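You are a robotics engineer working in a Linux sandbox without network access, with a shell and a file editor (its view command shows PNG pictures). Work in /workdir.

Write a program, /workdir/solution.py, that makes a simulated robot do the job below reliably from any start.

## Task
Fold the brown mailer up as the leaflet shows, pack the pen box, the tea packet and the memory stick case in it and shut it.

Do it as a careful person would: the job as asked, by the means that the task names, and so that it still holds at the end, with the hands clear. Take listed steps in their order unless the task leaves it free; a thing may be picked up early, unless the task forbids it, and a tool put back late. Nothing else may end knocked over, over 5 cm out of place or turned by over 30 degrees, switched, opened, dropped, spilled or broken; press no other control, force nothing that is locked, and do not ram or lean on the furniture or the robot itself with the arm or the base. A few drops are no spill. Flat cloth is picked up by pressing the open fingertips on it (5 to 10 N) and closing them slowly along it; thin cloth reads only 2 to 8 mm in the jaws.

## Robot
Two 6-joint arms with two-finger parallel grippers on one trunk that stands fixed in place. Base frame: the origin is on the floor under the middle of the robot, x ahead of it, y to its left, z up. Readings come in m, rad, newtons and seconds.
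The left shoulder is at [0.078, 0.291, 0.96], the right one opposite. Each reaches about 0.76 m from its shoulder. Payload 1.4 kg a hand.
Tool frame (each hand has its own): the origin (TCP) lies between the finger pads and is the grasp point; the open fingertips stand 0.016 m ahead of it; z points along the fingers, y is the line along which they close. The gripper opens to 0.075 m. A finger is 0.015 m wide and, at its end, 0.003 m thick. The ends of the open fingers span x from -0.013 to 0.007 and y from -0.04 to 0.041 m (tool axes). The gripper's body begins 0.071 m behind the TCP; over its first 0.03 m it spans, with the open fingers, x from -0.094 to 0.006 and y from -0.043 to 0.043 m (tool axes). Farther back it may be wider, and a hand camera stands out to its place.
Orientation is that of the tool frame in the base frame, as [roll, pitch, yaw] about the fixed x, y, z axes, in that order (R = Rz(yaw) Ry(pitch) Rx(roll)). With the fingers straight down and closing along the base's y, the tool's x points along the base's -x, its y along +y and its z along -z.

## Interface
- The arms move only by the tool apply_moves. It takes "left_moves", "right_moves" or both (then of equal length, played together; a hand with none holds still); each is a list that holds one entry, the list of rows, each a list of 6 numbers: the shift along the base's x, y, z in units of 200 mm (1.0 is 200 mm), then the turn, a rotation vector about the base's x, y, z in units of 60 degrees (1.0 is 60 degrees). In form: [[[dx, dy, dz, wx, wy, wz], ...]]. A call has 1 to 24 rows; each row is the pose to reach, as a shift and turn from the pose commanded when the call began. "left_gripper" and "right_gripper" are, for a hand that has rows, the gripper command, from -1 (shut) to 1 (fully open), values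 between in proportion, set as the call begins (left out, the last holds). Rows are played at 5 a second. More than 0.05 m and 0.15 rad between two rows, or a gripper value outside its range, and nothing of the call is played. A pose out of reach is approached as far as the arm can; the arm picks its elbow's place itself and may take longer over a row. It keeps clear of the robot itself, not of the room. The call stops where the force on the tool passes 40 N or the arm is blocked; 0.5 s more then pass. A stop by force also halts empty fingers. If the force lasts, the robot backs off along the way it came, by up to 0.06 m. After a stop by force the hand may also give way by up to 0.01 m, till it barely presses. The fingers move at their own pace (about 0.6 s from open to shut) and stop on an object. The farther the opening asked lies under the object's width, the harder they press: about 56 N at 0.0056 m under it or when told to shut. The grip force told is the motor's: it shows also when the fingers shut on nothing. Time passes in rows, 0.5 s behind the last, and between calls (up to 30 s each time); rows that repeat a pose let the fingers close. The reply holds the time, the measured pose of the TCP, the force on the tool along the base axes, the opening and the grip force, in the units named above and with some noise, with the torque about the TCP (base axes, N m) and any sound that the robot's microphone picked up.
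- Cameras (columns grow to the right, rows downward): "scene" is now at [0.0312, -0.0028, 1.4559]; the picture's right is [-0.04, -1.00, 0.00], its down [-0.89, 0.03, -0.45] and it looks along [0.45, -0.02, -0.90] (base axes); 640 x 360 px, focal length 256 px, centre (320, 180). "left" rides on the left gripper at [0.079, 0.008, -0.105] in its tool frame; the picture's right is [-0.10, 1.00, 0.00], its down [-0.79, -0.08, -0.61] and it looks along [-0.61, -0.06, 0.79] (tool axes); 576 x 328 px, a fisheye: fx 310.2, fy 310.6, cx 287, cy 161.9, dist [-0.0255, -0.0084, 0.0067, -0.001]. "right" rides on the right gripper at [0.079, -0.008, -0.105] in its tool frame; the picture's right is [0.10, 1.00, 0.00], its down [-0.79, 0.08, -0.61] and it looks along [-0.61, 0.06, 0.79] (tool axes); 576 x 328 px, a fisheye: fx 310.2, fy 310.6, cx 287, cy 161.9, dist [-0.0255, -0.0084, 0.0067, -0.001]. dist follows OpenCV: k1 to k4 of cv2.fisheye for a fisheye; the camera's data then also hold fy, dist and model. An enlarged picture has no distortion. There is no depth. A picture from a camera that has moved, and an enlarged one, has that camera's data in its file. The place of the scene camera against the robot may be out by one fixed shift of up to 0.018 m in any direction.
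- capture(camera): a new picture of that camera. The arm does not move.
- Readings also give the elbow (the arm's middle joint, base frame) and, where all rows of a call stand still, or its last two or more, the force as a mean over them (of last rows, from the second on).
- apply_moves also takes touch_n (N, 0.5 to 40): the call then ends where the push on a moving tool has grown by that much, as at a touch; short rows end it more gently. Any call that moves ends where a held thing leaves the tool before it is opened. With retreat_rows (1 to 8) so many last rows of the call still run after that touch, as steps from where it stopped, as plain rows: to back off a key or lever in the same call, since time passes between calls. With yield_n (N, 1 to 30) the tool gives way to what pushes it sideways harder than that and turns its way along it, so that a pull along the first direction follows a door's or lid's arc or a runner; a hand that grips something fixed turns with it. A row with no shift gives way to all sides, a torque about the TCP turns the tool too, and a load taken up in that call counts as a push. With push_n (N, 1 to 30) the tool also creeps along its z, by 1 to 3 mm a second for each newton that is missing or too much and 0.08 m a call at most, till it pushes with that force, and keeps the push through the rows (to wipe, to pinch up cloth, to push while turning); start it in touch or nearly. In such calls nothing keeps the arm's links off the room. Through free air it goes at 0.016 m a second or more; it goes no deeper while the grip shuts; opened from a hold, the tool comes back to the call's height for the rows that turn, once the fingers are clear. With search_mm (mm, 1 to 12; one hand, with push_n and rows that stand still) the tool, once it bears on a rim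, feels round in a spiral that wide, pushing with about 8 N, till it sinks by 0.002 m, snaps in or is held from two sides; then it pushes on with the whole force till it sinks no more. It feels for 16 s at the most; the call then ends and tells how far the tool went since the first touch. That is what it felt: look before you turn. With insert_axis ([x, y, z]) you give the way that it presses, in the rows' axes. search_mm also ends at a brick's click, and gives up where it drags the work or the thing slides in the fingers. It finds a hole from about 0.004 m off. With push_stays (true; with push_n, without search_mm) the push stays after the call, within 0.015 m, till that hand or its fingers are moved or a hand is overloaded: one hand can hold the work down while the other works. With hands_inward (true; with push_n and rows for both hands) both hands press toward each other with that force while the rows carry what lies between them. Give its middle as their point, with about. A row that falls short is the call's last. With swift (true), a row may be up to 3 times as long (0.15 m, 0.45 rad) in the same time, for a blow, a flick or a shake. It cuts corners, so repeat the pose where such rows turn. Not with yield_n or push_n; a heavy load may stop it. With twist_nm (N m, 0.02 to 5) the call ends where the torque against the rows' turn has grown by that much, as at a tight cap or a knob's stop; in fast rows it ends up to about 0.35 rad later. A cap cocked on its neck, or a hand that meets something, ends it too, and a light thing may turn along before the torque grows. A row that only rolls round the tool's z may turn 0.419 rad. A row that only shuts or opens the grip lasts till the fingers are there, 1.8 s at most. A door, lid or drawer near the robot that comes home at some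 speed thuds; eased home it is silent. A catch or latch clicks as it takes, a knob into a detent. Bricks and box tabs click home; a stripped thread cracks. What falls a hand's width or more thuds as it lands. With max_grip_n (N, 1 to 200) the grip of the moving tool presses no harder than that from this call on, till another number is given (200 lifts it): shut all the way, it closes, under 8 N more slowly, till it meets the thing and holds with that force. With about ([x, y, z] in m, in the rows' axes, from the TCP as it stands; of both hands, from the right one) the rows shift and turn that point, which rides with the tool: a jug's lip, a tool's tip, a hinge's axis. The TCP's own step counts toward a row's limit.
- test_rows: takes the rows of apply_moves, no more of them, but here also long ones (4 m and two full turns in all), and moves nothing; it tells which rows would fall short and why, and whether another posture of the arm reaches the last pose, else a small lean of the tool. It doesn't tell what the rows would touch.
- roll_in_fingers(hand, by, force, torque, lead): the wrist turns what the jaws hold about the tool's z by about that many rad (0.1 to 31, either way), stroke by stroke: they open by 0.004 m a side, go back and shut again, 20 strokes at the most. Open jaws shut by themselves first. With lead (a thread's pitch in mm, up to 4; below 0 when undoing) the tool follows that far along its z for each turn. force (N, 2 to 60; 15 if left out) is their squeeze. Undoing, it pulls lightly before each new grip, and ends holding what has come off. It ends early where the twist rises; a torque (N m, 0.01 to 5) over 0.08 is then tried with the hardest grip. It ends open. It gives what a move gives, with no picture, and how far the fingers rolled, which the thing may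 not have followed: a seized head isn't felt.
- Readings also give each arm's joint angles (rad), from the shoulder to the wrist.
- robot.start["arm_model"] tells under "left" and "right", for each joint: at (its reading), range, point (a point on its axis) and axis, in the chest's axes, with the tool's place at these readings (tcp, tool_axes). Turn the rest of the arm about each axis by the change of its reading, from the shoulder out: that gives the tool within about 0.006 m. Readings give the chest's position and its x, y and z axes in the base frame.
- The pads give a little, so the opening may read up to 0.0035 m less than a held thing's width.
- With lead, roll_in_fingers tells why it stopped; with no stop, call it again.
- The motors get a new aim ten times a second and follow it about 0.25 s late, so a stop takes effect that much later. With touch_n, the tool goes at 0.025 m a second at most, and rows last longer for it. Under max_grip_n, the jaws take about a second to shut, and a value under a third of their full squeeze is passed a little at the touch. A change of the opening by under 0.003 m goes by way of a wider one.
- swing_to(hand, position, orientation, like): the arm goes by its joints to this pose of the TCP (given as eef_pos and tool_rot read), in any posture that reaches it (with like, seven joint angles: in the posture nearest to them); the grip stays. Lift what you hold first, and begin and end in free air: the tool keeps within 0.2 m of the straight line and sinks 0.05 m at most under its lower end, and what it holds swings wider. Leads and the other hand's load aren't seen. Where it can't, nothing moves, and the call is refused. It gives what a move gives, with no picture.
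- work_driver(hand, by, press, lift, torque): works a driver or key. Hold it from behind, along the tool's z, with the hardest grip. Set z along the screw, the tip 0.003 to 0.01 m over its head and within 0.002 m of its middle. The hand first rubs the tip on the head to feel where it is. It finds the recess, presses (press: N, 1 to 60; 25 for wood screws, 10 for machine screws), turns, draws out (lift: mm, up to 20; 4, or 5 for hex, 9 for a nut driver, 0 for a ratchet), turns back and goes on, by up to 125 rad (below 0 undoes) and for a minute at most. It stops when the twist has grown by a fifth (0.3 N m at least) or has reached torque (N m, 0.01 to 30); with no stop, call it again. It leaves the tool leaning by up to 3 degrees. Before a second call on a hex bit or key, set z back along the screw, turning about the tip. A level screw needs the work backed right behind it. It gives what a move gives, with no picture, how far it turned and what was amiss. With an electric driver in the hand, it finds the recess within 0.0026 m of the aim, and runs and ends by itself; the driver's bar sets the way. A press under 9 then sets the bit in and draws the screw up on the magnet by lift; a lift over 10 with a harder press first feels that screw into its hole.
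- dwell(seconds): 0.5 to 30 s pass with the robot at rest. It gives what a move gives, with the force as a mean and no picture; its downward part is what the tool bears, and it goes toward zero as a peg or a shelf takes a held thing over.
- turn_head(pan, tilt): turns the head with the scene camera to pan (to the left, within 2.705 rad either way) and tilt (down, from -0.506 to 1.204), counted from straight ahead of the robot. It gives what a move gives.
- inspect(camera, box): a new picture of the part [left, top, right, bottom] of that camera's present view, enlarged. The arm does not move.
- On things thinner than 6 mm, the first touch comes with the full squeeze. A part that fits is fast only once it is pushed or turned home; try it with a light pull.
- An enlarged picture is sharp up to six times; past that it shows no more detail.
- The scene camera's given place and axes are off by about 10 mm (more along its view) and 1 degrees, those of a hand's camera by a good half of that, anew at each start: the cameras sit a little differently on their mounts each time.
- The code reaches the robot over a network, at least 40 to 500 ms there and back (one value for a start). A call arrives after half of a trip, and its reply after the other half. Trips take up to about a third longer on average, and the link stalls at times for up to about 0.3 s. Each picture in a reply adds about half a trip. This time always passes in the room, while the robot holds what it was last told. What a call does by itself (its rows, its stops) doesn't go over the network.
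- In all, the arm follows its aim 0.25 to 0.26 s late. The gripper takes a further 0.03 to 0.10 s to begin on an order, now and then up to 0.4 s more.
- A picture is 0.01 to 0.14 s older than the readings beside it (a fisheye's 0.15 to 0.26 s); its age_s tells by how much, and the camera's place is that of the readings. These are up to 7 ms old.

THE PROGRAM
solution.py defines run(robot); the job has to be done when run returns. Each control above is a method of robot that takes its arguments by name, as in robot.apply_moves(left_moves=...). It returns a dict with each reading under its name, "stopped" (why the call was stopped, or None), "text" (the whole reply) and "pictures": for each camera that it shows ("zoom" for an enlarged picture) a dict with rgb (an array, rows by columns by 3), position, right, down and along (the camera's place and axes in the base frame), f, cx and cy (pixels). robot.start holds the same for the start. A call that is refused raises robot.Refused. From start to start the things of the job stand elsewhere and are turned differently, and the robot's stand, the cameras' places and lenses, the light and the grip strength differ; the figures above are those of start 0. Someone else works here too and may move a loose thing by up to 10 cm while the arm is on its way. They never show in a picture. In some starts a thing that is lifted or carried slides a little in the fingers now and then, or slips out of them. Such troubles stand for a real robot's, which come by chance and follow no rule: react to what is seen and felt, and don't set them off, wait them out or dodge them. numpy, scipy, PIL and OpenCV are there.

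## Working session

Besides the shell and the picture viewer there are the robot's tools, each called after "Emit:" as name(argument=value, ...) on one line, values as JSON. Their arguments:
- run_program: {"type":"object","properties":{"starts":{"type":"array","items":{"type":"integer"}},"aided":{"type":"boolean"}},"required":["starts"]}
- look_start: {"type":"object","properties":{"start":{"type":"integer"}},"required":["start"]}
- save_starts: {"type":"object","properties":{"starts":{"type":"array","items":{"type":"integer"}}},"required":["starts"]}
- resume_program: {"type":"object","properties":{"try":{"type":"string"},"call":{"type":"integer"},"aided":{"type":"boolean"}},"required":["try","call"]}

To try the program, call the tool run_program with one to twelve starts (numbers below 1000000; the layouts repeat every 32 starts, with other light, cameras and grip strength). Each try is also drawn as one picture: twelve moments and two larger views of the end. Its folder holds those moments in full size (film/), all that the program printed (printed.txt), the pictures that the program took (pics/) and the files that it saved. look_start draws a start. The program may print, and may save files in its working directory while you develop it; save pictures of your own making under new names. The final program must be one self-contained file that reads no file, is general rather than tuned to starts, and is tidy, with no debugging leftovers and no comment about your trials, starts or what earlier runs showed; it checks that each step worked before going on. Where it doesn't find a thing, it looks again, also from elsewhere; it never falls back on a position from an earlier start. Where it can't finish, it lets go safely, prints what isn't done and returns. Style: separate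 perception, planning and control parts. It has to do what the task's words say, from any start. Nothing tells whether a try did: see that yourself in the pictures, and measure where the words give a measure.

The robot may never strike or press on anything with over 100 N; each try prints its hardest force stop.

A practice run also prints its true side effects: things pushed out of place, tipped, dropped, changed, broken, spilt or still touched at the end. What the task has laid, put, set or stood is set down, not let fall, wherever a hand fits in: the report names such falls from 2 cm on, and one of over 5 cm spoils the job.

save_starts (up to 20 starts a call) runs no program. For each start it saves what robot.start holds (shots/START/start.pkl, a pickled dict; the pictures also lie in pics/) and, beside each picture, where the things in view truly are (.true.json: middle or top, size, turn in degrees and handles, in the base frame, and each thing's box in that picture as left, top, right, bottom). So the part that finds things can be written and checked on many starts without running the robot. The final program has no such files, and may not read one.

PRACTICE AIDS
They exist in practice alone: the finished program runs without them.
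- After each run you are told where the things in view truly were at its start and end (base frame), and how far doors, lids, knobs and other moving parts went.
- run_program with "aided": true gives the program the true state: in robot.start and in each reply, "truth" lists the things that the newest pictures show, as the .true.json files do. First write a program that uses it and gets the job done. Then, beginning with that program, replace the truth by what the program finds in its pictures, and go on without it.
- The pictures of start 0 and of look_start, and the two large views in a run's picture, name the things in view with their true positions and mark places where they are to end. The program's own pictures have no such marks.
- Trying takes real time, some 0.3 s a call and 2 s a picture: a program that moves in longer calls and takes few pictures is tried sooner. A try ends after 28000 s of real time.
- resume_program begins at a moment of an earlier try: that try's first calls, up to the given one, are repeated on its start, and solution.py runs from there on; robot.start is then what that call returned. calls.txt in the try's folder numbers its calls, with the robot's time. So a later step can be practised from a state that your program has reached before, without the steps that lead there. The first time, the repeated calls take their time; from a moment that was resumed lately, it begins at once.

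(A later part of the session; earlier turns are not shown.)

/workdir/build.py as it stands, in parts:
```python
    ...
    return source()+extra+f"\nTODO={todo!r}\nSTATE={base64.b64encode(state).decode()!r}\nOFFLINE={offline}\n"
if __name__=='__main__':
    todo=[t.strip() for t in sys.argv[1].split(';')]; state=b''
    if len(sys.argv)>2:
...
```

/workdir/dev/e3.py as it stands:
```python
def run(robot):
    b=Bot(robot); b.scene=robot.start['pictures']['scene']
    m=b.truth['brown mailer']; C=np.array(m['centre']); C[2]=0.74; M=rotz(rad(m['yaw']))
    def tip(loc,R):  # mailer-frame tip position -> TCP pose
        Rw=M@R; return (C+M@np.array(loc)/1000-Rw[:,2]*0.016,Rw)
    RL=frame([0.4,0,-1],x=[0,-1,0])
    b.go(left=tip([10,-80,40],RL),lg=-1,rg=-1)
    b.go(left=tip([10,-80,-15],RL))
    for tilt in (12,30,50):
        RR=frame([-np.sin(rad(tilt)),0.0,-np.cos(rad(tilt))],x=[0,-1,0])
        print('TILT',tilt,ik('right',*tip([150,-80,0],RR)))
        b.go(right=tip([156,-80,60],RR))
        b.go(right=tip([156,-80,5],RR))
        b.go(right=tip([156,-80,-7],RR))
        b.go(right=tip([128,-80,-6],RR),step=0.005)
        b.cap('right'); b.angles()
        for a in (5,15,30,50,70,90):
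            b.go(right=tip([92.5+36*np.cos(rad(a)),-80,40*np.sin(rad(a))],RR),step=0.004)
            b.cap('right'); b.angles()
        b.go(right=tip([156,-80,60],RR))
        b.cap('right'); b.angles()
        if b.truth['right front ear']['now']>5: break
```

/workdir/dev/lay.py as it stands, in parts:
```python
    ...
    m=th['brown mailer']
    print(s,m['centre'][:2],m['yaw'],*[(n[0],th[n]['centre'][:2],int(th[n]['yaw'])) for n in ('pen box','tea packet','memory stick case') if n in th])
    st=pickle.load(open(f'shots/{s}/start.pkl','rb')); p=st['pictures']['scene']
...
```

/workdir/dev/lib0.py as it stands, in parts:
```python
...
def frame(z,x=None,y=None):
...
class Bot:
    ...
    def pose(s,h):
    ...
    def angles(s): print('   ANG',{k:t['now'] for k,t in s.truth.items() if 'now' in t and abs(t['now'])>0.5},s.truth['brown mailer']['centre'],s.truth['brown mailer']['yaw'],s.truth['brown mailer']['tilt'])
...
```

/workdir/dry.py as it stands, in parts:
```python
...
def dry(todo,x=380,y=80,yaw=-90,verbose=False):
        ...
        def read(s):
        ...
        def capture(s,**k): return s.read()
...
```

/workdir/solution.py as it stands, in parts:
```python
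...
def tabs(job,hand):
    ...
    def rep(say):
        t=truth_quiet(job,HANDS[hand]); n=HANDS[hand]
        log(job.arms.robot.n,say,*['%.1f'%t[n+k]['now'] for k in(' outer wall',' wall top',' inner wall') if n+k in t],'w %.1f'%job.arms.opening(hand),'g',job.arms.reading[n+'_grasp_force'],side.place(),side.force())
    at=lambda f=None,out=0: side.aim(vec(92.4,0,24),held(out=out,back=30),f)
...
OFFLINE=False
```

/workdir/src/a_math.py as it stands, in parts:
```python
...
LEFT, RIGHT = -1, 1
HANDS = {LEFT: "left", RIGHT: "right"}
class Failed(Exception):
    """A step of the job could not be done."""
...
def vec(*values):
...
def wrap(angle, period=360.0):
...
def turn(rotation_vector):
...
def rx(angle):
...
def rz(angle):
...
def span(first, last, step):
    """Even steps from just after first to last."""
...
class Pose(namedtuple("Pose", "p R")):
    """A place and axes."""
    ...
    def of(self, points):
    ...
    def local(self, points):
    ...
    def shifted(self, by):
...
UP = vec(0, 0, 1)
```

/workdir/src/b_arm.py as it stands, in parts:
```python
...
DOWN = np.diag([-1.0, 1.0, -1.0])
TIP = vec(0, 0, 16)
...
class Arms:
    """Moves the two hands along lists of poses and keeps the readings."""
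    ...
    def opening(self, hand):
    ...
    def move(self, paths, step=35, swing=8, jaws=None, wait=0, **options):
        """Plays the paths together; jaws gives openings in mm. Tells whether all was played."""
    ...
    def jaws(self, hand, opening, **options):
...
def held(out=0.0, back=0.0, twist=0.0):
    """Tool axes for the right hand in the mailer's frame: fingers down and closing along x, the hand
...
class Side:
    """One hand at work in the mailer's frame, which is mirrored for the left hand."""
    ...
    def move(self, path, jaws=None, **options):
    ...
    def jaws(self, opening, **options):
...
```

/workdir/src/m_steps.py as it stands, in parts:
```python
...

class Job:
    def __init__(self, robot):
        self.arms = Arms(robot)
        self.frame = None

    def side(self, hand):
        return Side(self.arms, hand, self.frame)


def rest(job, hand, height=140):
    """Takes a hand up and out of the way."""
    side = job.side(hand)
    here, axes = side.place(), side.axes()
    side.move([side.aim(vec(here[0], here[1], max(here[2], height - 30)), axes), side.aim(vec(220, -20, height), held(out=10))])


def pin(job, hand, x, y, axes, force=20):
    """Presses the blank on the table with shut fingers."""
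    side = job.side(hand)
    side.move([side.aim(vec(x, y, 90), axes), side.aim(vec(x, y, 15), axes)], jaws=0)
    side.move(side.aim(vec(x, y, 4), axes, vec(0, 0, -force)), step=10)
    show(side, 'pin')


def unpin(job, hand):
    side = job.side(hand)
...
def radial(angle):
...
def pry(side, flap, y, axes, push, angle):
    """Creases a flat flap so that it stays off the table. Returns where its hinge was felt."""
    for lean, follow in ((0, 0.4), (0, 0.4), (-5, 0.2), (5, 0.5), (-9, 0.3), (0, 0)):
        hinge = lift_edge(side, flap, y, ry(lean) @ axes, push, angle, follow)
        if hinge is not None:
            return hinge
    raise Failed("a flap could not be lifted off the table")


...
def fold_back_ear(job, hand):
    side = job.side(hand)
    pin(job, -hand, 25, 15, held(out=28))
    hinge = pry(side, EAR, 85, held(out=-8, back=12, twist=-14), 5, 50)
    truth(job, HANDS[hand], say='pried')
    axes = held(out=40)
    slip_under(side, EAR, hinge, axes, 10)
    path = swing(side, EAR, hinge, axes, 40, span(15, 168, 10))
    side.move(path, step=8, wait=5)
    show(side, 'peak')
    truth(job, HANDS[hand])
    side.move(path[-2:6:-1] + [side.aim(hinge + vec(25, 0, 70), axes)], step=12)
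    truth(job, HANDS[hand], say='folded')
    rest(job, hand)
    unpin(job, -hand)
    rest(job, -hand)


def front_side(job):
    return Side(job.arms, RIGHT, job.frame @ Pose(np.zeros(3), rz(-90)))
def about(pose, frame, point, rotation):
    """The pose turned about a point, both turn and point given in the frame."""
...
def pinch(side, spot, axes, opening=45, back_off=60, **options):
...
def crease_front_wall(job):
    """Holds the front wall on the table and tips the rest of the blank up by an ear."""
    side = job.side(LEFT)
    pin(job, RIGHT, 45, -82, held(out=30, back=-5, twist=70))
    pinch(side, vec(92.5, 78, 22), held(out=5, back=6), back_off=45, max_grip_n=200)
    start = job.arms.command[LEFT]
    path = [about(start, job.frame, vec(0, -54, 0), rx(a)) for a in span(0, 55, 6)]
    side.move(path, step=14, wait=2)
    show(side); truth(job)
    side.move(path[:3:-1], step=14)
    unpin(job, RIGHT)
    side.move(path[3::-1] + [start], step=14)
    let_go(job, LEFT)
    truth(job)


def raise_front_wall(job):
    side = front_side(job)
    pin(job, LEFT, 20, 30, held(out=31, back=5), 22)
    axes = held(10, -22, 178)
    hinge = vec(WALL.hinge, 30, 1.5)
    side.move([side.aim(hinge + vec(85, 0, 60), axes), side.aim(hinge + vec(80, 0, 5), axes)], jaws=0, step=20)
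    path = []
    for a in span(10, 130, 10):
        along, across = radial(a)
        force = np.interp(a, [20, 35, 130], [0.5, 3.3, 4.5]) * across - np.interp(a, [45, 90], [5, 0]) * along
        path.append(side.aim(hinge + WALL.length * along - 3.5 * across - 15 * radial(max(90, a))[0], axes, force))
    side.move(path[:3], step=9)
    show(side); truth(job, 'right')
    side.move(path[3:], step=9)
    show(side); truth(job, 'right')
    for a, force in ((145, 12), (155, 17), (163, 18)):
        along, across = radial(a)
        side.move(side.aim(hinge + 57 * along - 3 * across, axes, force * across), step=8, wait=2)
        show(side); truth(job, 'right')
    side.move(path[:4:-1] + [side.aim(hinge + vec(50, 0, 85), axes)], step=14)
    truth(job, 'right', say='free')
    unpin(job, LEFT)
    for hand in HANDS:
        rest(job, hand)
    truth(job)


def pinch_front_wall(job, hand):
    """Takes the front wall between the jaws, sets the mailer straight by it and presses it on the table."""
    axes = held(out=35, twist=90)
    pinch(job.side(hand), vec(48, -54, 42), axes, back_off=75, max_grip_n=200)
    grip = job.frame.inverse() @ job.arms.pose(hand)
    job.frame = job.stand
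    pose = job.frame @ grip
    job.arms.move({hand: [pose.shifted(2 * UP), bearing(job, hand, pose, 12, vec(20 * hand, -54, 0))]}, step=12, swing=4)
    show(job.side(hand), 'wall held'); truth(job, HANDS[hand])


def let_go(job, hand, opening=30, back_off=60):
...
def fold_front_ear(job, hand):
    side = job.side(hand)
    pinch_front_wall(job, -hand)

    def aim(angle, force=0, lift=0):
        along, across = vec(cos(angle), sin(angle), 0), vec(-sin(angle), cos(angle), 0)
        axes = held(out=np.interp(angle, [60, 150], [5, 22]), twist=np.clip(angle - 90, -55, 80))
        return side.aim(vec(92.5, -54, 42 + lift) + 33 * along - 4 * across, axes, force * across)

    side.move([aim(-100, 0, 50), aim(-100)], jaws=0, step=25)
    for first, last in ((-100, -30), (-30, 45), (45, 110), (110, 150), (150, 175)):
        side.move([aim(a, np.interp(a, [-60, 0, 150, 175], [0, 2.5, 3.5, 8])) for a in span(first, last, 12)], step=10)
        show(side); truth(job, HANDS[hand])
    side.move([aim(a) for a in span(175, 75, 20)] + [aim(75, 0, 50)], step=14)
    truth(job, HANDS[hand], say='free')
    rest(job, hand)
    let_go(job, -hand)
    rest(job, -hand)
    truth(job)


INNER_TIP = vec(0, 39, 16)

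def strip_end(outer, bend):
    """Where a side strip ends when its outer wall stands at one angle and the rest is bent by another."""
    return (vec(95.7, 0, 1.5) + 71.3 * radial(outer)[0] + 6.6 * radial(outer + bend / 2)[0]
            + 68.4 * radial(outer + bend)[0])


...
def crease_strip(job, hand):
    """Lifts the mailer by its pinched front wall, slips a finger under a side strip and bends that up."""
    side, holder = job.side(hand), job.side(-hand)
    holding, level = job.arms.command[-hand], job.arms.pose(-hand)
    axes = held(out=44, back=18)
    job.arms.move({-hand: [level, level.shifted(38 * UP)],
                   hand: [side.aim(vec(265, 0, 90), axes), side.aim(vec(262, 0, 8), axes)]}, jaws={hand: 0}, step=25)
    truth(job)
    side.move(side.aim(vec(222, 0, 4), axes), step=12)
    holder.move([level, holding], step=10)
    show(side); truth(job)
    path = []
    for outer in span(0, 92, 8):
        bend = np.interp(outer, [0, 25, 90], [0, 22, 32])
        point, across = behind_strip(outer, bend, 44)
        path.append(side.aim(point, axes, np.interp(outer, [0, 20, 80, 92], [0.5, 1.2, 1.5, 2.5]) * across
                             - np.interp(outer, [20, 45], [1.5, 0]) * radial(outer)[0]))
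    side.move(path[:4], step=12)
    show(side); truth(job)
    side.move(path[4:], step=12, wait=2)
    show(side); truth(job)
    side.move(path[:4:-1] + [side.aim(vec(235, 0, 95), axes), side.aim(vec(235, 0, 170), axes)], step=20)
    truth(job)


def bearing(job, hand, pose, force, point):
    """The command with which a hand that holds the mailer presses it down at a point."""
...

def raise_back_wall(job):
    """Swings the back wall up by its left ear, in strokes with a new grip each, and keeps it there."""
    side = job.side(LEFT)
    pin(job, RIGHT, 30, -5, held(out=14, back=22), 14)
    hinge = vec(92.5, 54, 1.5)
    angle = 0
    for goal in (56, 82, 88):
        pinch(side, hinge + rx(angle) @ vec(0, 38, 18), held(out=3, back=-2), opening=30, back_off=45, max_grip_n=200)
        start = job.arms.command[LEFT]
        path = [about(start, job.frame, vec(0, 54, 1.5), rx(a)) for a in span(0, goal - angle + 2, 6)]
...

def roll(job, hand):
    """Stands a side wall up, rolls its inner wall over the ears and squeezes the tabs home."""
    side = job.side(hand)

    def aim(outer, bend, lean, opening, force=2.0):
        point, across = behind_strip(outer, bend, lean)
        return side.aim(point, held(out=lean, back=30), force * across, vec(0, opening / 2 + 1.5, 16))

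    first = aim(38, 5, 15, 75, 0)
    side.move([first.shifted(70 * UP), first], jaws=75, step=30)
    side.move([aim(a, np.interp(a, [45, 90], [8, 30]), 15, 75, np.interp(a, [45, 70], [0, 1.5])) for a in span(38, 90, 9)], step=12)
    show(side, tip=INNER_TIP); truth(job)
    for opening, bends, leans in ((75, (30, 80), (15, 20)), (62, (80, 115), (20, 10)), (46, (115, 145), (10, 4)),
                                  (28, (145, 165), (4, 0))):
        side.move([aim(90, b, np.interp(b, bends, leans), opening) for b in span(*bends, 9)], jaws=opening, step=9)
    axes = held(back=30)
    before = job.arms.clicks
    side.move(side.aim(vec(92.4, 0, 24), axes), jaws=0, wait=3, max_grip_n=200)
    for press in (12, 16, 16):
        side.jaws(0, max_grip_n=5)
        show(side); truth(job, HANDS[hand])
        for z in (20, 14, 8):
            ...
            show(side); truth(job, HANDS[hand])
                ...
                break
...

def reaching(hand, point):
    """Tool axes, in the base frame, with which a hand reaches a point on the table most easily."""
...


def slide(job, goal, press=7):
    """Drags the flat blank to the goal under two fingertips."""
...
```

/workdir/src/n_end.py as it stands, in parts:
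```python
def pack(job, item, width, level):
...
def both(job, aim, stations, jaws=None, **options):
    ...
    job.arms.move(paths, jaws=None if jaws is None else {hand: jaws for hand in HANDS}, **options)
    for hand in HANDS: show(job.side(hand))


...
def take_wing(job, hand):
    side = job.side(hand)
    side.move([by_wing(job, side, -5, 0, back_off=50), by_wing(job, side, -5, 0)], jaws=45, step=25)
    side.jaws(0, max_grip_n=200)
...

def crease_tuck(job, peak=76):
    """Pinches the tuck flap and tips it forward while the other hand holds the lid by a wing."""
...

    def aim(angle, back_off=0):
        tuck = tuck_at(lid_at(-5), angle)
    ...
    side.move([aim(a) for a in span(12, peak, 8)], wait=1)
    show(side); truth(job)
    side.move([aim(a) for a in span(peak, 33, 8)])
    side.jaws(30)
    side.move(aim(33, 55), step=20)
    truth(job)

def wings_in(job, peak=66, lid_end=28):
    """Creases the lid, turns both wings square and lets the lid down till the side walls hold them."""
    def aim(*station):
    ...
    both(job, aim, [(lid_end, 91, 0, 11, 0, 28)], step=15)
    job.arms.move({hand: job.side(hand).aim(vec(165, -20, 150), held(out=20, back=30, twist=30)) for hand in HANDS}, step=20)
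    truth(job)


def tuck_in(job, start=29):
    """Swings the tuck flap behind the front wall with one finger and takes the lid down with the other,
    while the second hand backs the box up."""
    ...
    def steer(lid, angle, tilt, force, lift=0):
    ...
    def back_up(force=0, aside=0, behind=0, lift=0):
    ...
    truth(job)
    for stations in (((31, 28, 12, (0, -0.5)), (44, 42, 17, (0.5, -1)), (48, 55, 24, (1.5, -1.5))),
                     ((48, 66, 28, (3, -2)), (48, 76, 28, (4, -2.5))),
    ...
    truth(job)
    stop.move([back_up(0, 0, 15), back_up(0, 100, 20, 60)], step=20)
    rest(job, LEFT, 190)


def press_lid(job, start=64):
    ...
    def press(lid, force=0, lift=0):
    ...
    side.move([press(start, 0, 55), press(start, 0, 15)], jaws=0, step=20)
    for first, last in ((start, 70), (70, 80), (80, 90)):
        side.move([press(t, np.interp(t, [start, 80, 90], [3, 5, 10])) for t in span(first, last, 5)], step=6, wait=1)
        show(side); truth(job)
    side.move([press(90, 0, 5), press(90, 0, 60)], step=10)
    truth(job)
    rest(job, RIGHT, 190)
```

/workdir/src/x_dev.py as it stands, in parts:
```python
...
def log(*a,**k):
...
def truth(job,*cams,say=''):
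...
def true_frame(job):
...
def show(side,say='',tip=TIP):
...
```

View /workdir/v/a.png

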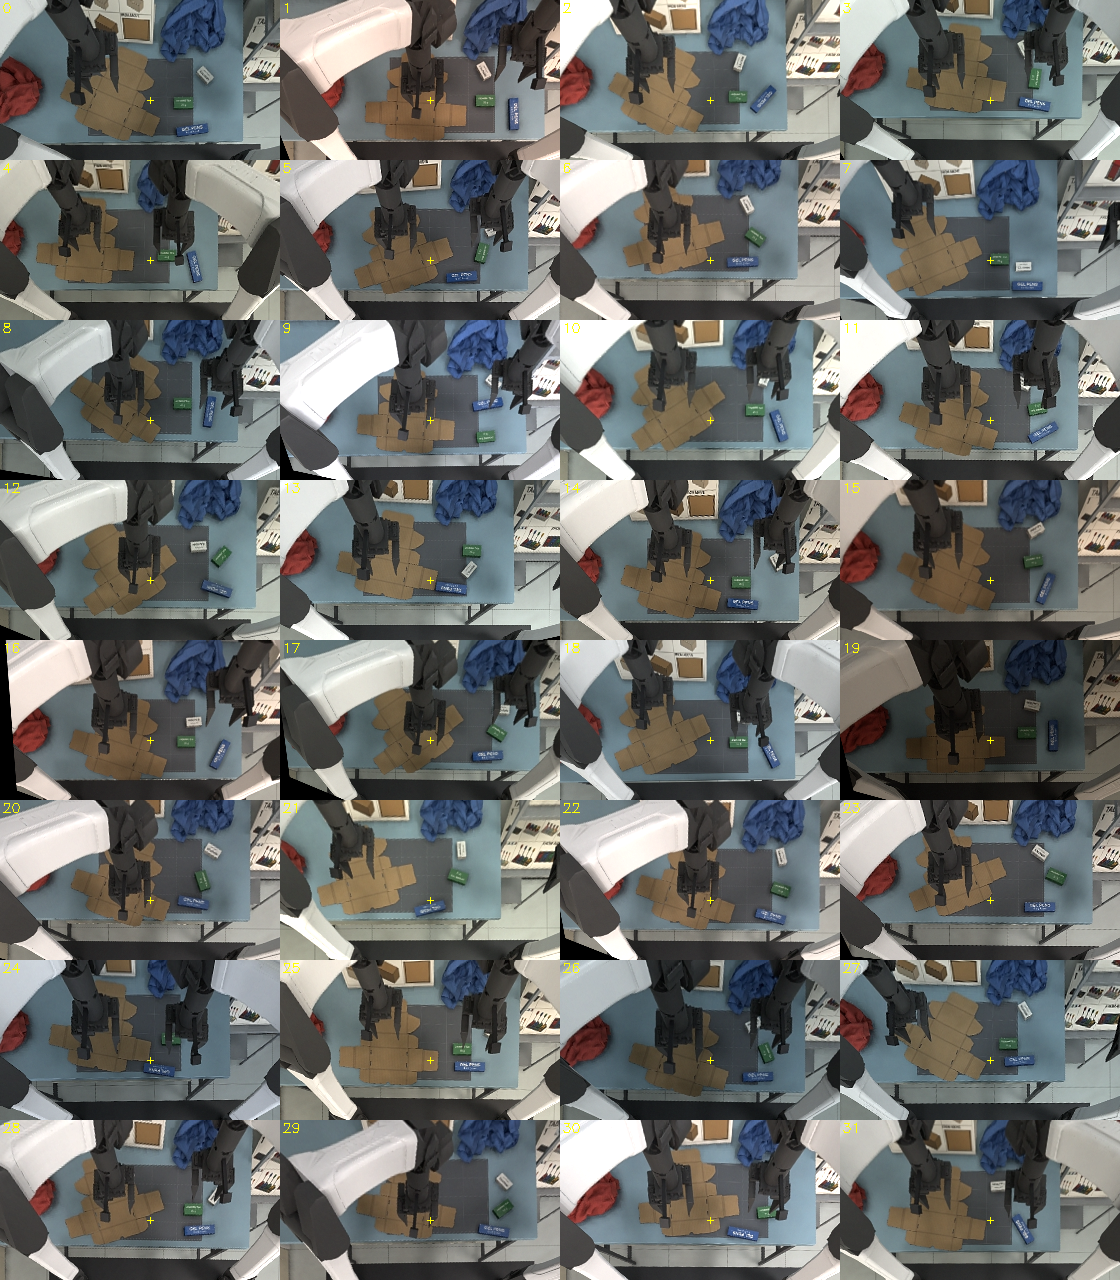

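```bash
cd /workdir && cat > src/c_model.py <<'E'


# ---------------------------------------------------------------- the mailer and what goes in it

TABLE = 740.0
CARD = 3.0
Panel = namedtuple("Panel", "parent hinge outward outline")


def cut_blank():
    """The panels of the flat blank, each after the one that it hangs on."""
    def even(*half):
        return [*half, *((-x, y) for x, y in half[::-1])]

    def strip(near, far):
        return [(near[0], -near[1]), (far[0], -far[1]), far, near]

    ear = [(92.5, 57), (142, 57), (142, 106.5), (117, 121.5), (92.5, 122.5)]
    panels = {
        "base": Panel(None, (0, 0), (0, 1), even((95.7, -54), (95.7, 54))),
        "front wall": Panel("base", (0, -54), (0, -1), even((92.7, -124.6), (92.7, -54))),
        "back wall": Panel("base", (0, 54), (0, 1), even((92.7, 54), (92.7, 124.8))),
        "lid": Panel("back wall", (0, 124.8), (0, 1), even((84.6, 124.8), (84.6, 228.3))),
        "tuck": Panel("lid", (0, 228.3), (0, 1), even((79.2, 228.3), (79.2, 272), (73, 286.5), (58, 292.5)))}
    for hand, name in HANDS.items():
        for part, parent, outline in (
                ("front ear", "front wall", [(x, -y) for x, y in ear]),
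                ("back ear", "back wall", ear),
                ("outer wall", "base", strip((95.7, 55.4), (167, 55.4))),
                ("wall top", name + " outer wall", strip((167, 51.3), (173.6, 51.3))),
                ("inner wall", name + " wall top", strip((173.6, 51.3), (242, 48.4))),
                ("wing", "lid", [(84.6, 127.5), (115, 137.5), (130, 151.5), (145.5, 171.2), (145.5, 200.3), (84.6, 222)])):
            panels[f"{name} {part}"] = Panel(parent, (hand * outline[0][0], 0), (hand, 0),
                                             [(hand * x, y) for x, y in outline])
    return panels


PANELS = cut_blank()
FLAT = {name: 0.0 for name, panel in PANELS.items() if panel.parent}


def panel_poses(frame, folds):
    """Where each panel's part of the flat blank has gone, with the creases folded by these angles."""
    poses = {"base": frame.shifted(CARD / 2 * UP)}
    for name, panel in list(PANELS.items())[1:]:
        hinge = vec(*panel.hinge, 0)
        R = turn(vec(panel.outward[1], -panel.outward[0], 0) * folds[name])
        poses[name] = poses[panel.parent] @ Pose(hinge - R @ hinge, R)
    return poses


def corners(frame, folds):
    poses = panel_poses(frame, folds)
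    return np.vstack([poses[name].of([(x, y, 0) for x, y in panel.outline]) for name, panel in PANELS.items()])


def on_table(x, y, yaw):
    return Pose(vec(x, y, TABLE), rz(yaw))


Thing = namedtuple("Thing", "length width height")
THINGS = {"pen box": Thing(148, 42, 16), "tea packet": Thing(90, 52, 16), "memory stick case": Thing(75, 40, 16)}
E
python3 - <<'E'
s=open('/workdir/src/m_steps.py').read()
def between(s,a,b,new):
    i=s.index(a); j=s.index(b,i); return s[:i]+new+s[j:]
s=between(s,"class Job:","def pin(",'''class Job:
    def __init__(self, robot):
        self.arms = Arms(robot)
        self.frame = None
        self.stand = None
        self.folds = dict(FLAT)

    def side(self, hand):
        return Side(self.arms, hand, self.frame)


def parked(hand):
    return Pose(vec(260, -430 * hand, TABLE + 190), rz(-25 * hand) @ DOWN)


def rest(job, *hands, height=120):
    """Takes the hands up and out of the camera's way."""
    paths = {}
    for hand in hands:
        here = job.arms.pose(hand)
        paths[hand] = [here.shifted(max(TABLE + height - here.p[2], 0) * UP), parked(hand)]
    job.arms.move(paths, step=45)


''')
s=s.replace('''    rest(job, hand)
    unpin(job, -hand)
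    rest(job, -hand)


def front_side''','''    rest(job, hand)
    unpin(job, -hand)
    rest(job, -hand)


def front_side''')
s=s.replace('''    let_go(job, LEFT)
    truth(job)


def raise_front''','''    let_go(job, LEFT)
    rest(job, *HANDS)


def raise_front''')
s=s.replace('''    side.move(path[:3], step=9)
    show(side); truth(job, 'right')
    side.move(path[3:], step=9)
    show(side); truth(job, 'right')
    for a, force in ((145, 12), (155, 17), (163, 18)):
        along, across = radial(a)
        side.move(side.aim(hinge + 57 * along - 3 * across, axes, force * across), step=8, wait=2)
        show(side); truth(job, 'right')
''','''    side.move(path, step=9)
    for a, force in ((145, 12), (155, 17), (163, 18)):
        along, across = radial(a)
        side.move(side.aim(hinge + 57 * along - 3 * across, axes, force * across), step=8, wait=2)
    show(side); truth(job, 'right')
''').replace('''    truth(job, 'right', say='free')
    unpin(job, LEFT)
    for hand in HANDS:
        rest(job, hand)
    truth(job)
''','''    unpin(job, LEFT)
    rest(job, *HANDS)
''')
s=s.replace("    show(job.side(hand), 'wall held'); truth(job, HANDS[hand])\n","    look(job)\n")
s=between(s,"    side = job.side(hand)\n    pinch_front_wall(job, -hand)","    def aim(angle","    pinch_front_wall(job, -hand)\n    side = job.side(hand)\n\n")
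s=between(s,"    for first, last in ((-100","INNER_TIP",'''    side.move([aim(a, np.interp(a, [-60, 0, 150, 175], [0, 2.5, 3.5, 8])) for a in span(-100, 175, 12)], step=10)
    show(side); truth(job, HANDS[hand])
    side.move([aim(a) for a in span(175, 75, 20)] + [aim(75, 0, 50)], step=14)
    rest(job, hand)
    let_go(job, -hand)
    rest(job, -hand)


''')
s=s.replace('''    truth(job)
    side.move(side.aim(vec(222, 0, 4), axes), step=12)
    holder.move([level, holding], step=10)
    show(side); truth(job)
''','''    truth(job)
    side.move(side.aim(vec(222, 0, 4), axes), step=12)
    holder.move([level, holding], step=10)
''').replace('''    side.move(path[:4], step=12)
    show(side); truth(job)
    side.move(path[4:], step=12, wait=2)
    show(side); truth(job)
    side.move(path[:4:-1] + [side.aim(vec(235, 0, 95), axes), side.aim(vec(235, 0, 170), axes)], step=20)
    truth(job)
''','''    side.move(path, step=12, wait=2)
    show(side); truth(job)
    side.move(path[:4:-1] + [side.aim(vec(235, 0, 95), axes), side.aim(vec(235, 0, 170), axes)], step=20)
    rest(job, hand)
''')
s=between(s,"def raise_back_wall","def roll(",'''def swing_back_wall(job, goal):
    """Takes the back wall up by its left ear while the right hand pins the base. Returns the way it went."""
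    side, angle = job.side(LEFT), job.folds["back wall"]
    hinge = vec(92.5, 54, 1.5)
    pin(job, RIGHT, 30, -5, held(out=14, back=22), 14)
    pinch(side, hinge + rx(angle) @ vec(0, 38, 18), held(out=3, back=-2), opening=30, back_off=45, max_grip_n=200)
    start = job.arms.command[LEFT]
    path = [about(start, job.frame, vec(0, 54, 1.5), rx(a)) for a in np.linspace(0, goal - angle, 11)]
    side.move(path, step=12, wait=1)
    show(side); truth(job)
    return path


def crease_back_wall(job):
    angle = job.folds["back wall"]
    goal = min(angle + 60, 90)
    path = swing_back_wall(job, goal)
    slack = max(0.57 * (goal - 15) - angle, 0) / (goal - angle)
    job.side(LEFT).move(path[round(10 * slack):][::-1], step=14)
    let_go(job, LEFT, 30, 45)
    unpin(job, RIGHT)
    rest(job, *HANDS)


def hold_back_wall_up(job):
    swing_back_wall(job, 93)
    job.arms.move({LEFT: bearing(job, LEFT, job.arms.pose(LEFT), 14, vec(-35, 37, 0))}, step=10)
    unpin(job, RIGHT)
    rest(job, RIGHT)
    job.folds["back wall"] = 88
    look(job)
    for _ in range(3):
        error = 88 - job.folds["back wall"]
        if error < 1.5:
            return
        if error > 15:
            break
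        job.arms.move({LEFT: about(job.arms.command[LEFT], job.frame, vec(0, 54, 0), rx(error))}, step=10)
        look(job)
    raise Failed("the back wall is not up")


''')
s=between(s,"    for press in (12, 16, 16)","def reaching",'''    for press in (20, 24, 28):
        side.jaws(0, max_grip_n=5)
        show(side); truth(job, HANDS[hand])
        side.move([side.aim(vec(92.4, 0, z), axes, vec(0, 0, -press)) for z in (20, 7)], step=8, wait=2)
        show(side); truth(job, HANDS[hand])
        side.move(side.aim(side.place(), axes), step=10)
        if job.arms.clicks >= before + 2:
            break
        side.jaws(14)
        side.move(side.aim(vec(92.4, 0, 30), axes), step=10)
    side.jaws(30, max_grip_n=200)
    side.move(side.aim(vec(92.4, -30, 110), axes), step=20)
    truth(job, HANDS[hand])
    rest(job, hand)


''')
s=s.replace("    show(side, tip=INNER_TIP); truth(job)\n    for opening","    truth(job)\n    for opening")
open('/workdir/src/m_steps.py','w').write(s)

s=open('/workdir/src/n_end.py').read()
s=s.replace("    rest(job, LEFT, 190)\n","    rest(job, *HANDS, height=150)\n").replace("    rest(job, RIGHT, 190)\n","    rest(job, RIGHT)\n")
s=s.replace("    job.arms.move({hand: job.side(hand).aim(vec(165, -20, 150), held(out=20, back=30, twist=30)) for hand in HANDS}, step=20)\n    truth(job)\n","    job.arms.move({hand: job.side(hand).aim(vec(165, -20, 150), held(out=20, back=30, twist=30)) for hand in HANDS}, step=20)\n    rest(job, *HANDS)\n")
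s=s.replace("    for hand in HANDS: show(job.side(hand))\n","")
s=between(s,"    for stations in (((31","    stop.move([back_up(0, 0, 15), back_up(0, 100",'''    for stations in (((31, 28, 12, (0, -0.5)), (44, 42, 17, (0.5, -1)), (48, 55, 24, (1.5, -1.5)), (48, 66, 28, (3, -2)),
                      (48, 76, 28, (4, -2.5)), (48, 86, 26, (4, -2.5)), (48, 96, 22, (4, -2)), (48, 108, 14, (4, -2))),
                     ((55, 108, 15, (2, -4)), (63, 108, 22, (2, -5)))):
        job.arms.move({LEFT: [back_up(max(station[3][0] - 1, 0)) for station in stations],
                       RIGHT: [steer(*station) for station in stations]}, step=7)
        show(guide, tip=tip); truth(job)
    here, axes = guide.place(), guide.axes()
    job.arms.move({LEFT: back_up(), RIGHT: guide.aim(here + vec(0, -3, 10), rx(-16) @ axes)}, jaws={RIGHT: 60}, step=12)
    truth(job)
    guide.move(guide.aim(here + vec(25, -20, 70), rx(-16) @ axes), jaws=75, step=15)
''')
s=between(s,"    for first, last in ((start, 70)","    side.move([press(90, 0, 5)",'''    side.move([press(t, np.interp(t, [start, 80, 90], [3, 4, 6])) for t in span(start, 90, 5)], step=6, wait=3)
    show(side); truth(job)
''')
s=s.replace("    side.move([press(90, 0, 5), press(90, 0, 60)], step=10)\n    truth(job)\n","    side.move([press(90, 0, 5), press(90, 0, 60)], step=10)\n")
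open('/workdir/src/n_end.py','w').write(s)
E
cat > src/y_try.py <<'E'
LOOKS=[]
def true_folds(job):
    out={}
    for k,t in job.arms.robot.truth.items():
        k=k.replace('lid wing','wing').replace('tuck flap','tuck')
        if k in FLAT: out[k]=t['now']
    return out
def look(job,*a):
    spy=job.arms.robot
    truth(job); job.frame=true_frame(job); job.folds.update(true_folds(job))
    if OFFLINE: return
    p=spy.last['pictures']['scene']
    d=corners(job.frame,job.folds)-vec(*p['position'])*1000; z=d@p['along']
    uv=np.c_[p['cx']+p['f']*(d@p['right'])/z,p['cy']+p['f']*(d@p['down'])/z]
    lo,hi=uv.min(0)-14,uv.max(0)+14
    z=spy.inspect(camera='scene',box=[int(max(lo[0],0)),int(max(lo[1],0)),int(min(hi[0],640)),int(min(hi[1],360))])
    job.folds.update(true_folds(job))
    keep(job,'look',z['pictures']['zoom'],scene=p)
def keep(job,kind,pic,**more):
    spy=job.arms.robot
    pickle.dump(dict(pic=pic,truth=dict(spy.truth),folds=dict(job.folds),frame=tuple(true_frame(job)),poses={h:tuple(job.arms.pose(h)) for h in HANDS},open={h:job.arms.opening(h) for h in HANDS},**more),open('%s_%03d.pkl'%(kind,spy.n),'wb'))
def tip_shot(job,hand):
    if OFFLINE: return
    spy=job.arms.robot; p=spy.capture(camera='scene')['pictures']['scene']
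    d=job.arms.pose(hand).of(TIP)-vec(*p['position'])*1000; z=d@p['along']
    u,v=p['cx']+p['f']*(d@p['right'])/z,p['cy']+p['f']*(d@p['down'])/z
    keep(job,'tip',spy.inspect(camera='scene',box=[int(u-85),int(v-60),int(u+85),int(v+45)])['pictures']['zoom'],hand=hand)
_pin=pin
def pin(job,hand,*a): _pin(job,hand,*a); tip_shot(job,hand)
def setup(job,x=395,y=50):
    job.arms.robot.turn_head(pan=0.08,tilt=1.1)
    job.arms.move({h:parked(h) for h in HANDS},step=45)
    job.stand=on_table(x,y,-90); look(job)
def place(job):
    goal=job.stand
    for k in range(4):
        if np.linalg.norm(job.frame.p-goal.p)<7 and abs(job.frame.yaw-goal.yaw)<2.5: break
        slide(job,goal); rest(job,*HANDS); look(job)
        if OFFLINE: job.frame=goal
def achieve(job,fold,least,step,*args,tries=3):
    for k in range(tries):
        if job.folds[fold]>=least: return
        log('-',step.__name__,*args)
        step(job,*args); look(job)
        if OFFLINE: job.folds[fold]={'crease_back_wall':job.folds[fold]+22,'crease_strip':44,'crease_front_wall':22}.get(step.__name__,90)
    if job.folds[fold]<least: raise Failed(fold)
def back_ears(job):
    for hand in (RIGHT,LEFT): achieve(job,HANDS[hand]+' back ear',75,fold_back_ear,hand)
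def walls(job):
    achieve(job,'front wall',14,crease_front_wall)
    achieve(job,'front wall',82,raise_front_wall)
    achieve(job,'back wall',31,crease_back_wall)
def front_ears(job):
    for hand in (RIGHT,LEFT): achieve(job,HANDS[hand]+' front ear',78,fold_front_ear,hand)
def right_side(job):
    pinch_front_wall(job,LEFT); achieve(job,'right outer wall',30,crease_strip,RIGHT)
    let_go(job,LEFT); rest(job,LEFT); look(job)
    hold_back_wall_up(job); roll(job,RIGHT); let_go(job,LEFT); rest(job,LEFT); look(job)
def left_side(job):
    pinch_front_wall(job,RIGHT); achieve(job,'left outer wall',30,crease_strip,LEFT)
    roll(job,LEFT); let_go(job,RIGHT); rest(job,RIGHT); look(job)
def pack_all(job):
    for level,(name,th) in enumerate(THINGS.items()):
        t=job.arms.robot.truth.get(name,{'centre':[.45,-.28],'yaw':-60})
        pack(job,on_table(t['centre'][0]*1000,t['centre'][1]*1000,t['yaw']),th.width,level)
        rest(job,RIGHT); look(job); stack(job,name)
def stack(job,*names):
    for n in names or THINGS:
        t=job.arms.robot.truth.get(n)
        if t: log(n,true_frame(job).local(vec(*t['centre'])*1000),wrap(t['yaw']-job.frame.yaw,180),t['tilt'])
def wings(job):
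    take_wing(job,LEFT); crease_tuck(job); take_wing(job,RIGHT); wings_in(job); look(job)
def shut(job):
    tuck_in(job); look(job); press_lid(job); look(job); truth(job,'scene','left','right',say='all')
ALL='place(job);back_ears(job);walls(job);front_ears(job);right_side(job);left_side(job);pack_all(job);wings(job);shut(job)'
E
sed -i "s/todo=\[t.strip() for t in sys.argv\[1\].split(';')\]; state/todo=steps(sys.argv[1]); state/" build.py
python3 - <<'E'
s=open('/workdir/build.py').read()
s=s.replace("if __name__","ALL='place;back_ears;walls;front_ears;right_side;left_side;pack_all;wings;shut'.split(';')\ndef steps(text):\n    out=[]\n    for t in text.split(';'):\n        if '..' in t:\n            a,b=t.split('..'); out+=ALL[ALL.index(a) if a else 0:ALL.index(b)+1 if b else None]\n        else: out.append(t)\n    return [t if '(' in t else t+'(job)' for t in out]\nif __name__")
open('/workdir/build.py','w').write(s)
s=open('/workdir/dry.py').read()
s=s.replace("todo=[t.strip() for t in sys.argv[1].split(';')]","todo=build.steps(sys.argv[1])").replace("'upd'","'upd','achieve'")
open('/workdir/dry.py','w').write(s)
E
for p in 365,50 400,50 400,90; do python3 dry.py "setup(job,$p);.." $p,-90 | cut -c1-150; done
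```

```text
POSE (365.0, 50.0, -90.0)
**raise_front_wall:5<achieve:4<walls:2               margin 0.45 r4 gap 71 ('f-', 'cam') axes 254 plate 12 table 62
**raise_front_wall:11<achieve:4<walls:2              margin 0.82 r3 gap 55 ('f-', 'base') axes 177 plate 27 table 62
**let_go:5<right_side:3                              margin 0.40 l3 gap 999  axes 609 plate 26 table 56
**rest:6<right_side:3                                margin 0.42 r4 gap 999  axes 643 plate 20 table 138
**both:2<wings_in:5<wings:1                          margin 0.15 r4 gap 252 ('f-', 'f-') axes 396 plate 56 table 85
**both:2<wings_in:9<wings:1                          margin 0.43 l3 gap 60 ('rail', 'rail') axes 138 plate 53 table 110
**both:2<wings_in:11<wings:1                         margin 0.23 l3 gap 60 ('rail', 'rail') axes 138 plate 39 table 51
**both:2<wings_in:13<wings:1                         margin 0.19 l3 gap 71 ('rail', 'rail') axes 163 plate 16 table 32
**both:2<wings_in:15<wings:1                         margin 0.13 l3 gap 71 ('rail', 'rail') axes 162 plate 7 table 39
**wings_in:16<wings:1                                margin 0.12 l3 gap 130 ('rail', 'rail') axes 234 plate 17 table 79
**tuck_in:22<shut:1                                  margin 0.71 l5 gap 17 ('f-', 'rail') axes 163 plate 95 table 38
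**tuck_in:26<shut:1                                  margin 0.71 l5 gap 12 ('f-', 'rail') axes 153 plate 131 table 38
**tuck_in:28<shut:1                                  margin 0.71 l5 gap 18 ('f-', 'rail') axes 175 plate 121 table 38
POSE (400.0, 50.0, -90.0)
**lift_edge:18<pry:3<fold_back_ear:3                 margin -0.06 rreach gap 67 ('rail', 'rail') axes 162 plate 167 table 67
**lift_edge:23<pry:3<fold_back_ear:3                 margin -0.03 rreach gap 74 ('rail', 'rail') axes 169 plate 167 table 67
**raise_front_wall:5<achieve:4<walls:2               margin 0.45 r4 gap 78 ('f-', 'cam') axes 258 plate 28 table 62
**both:2<wings_in:9<wings:1                          margin 0.55 l3 gap 60 ('rail', 'rail') axes 138 plate 88 table 110
**both:2<wings_in:11<wings:1                         margin 0.31 l4 gap 60 ('rail', 'rail') axes 138 plate 23 table 32
**both:2<wings_in:13<wings:1                         margin 0.24 l4 gap 71 ('rail', 'rail') axes 163 plate 21 table 32
**both:2<wings_in:15<wings:1                         margin 0.21 l3 gap 71 ('rail', 'rail') axes 163 plate 23 table 36
**tuck_in:22<shut:1                                  margin 0.70 l5 gap 19 ('f-', 'rail') axes 163 plate 126 table 38
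**tuck_in:28<shut:1                                  margin 0.70 l5 gap 12 ('f-', 'rail') axes 164 plate 155 table 38
POSE (400.0, 90.0, -90.0)
**lift_edge:18<pry:3<fold_back_ear:3                 margin -0.32 rreach gap 67 ('rail', 'rail') axes 162 plate 167 table 67
**lift_edge:23<pry:3<fold_back_ear:3                 margin -0.29 rreach gap 74 ('rail', 'rail') axes 169 plate 167 table 67
**raise_front_wall:5<achieve:4<walls:2               margin 0.45 r4 gap 78 ('f-', 'cam') axes 258 plate 29 table 62
**take_wing:2<wings:1                                margin 0.07 l4 gap 245 ('f-', 'f-') axes 394 plate 95 table 128
**both:2<wings_in:9<wings:1                          margin 0.50 l3 gap 60 ('rail', 'rail') axes 138 plate 88 table 110
**both:2<wings_in:11<wings:1                         margin 0.17 l4 gap 60 ('rail', 'rail') axes 138 plate 52 table 51
**both:2<wings_in:13<wings:1                         margin 0.11 l4 gap 71 ('rail', 'rail') axes 163 plate 17 table 32
**both:2<wings_in:15<wings:1                         margin 0.10 l3 gap 71 ('rail', 'rail') axes 162 plate 23 table 39
**wings_in:16<wings:1                                margin 0.10 l3 gap 130 ('rail', 'rail') axes 234 plate 52 table 79
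**tuck_in:22<shut:1                                  margin 0.53 rreach gap 17 ('f-', 'rail') axes 163 plate 126 table 38
**tuck_in:26<shut:1                                  margin 0.68 l5 gap 18 ('f-', 'rail') axes 159 plate 157 table 38
**tuck_in:28<shut:1                                  margin 0.68 l5 gap 12 ('f-', 'rail') axes 164 plate 155 table 38
**press_lid:7<shut:1                                 margin 0.07 rreach gap 999  axes 371 plate 105 table 202
```

```bash
cd /workdir && sed -i 's/((0, 0.4), (0, 0.4), (-5, 0.2), (5, 0.5), (-9, 0.3), (0, 0))/((0, 0), (0, 0.25), (-5, 0), (5, 0.4), (-9, 0), (0, 0))/' src/m_steps.py && python3 - <<'E'
s=open('/workdir/src/y_try.py').read()
s=s.replace("def setup(job,x=395,y=50):","def setup(job,x=None,y=40):").replace("    job.stand=on_table(x,y,-90); look(job)","    look(job); job.stand=on_table(x or np.clip(job.frame.p[0]+20,375,405),y,-90)")
open('/workdir/src/y_try.py','w').write(s)
E
python3 build.py 'setup;..'
```

```text
(no output)
```

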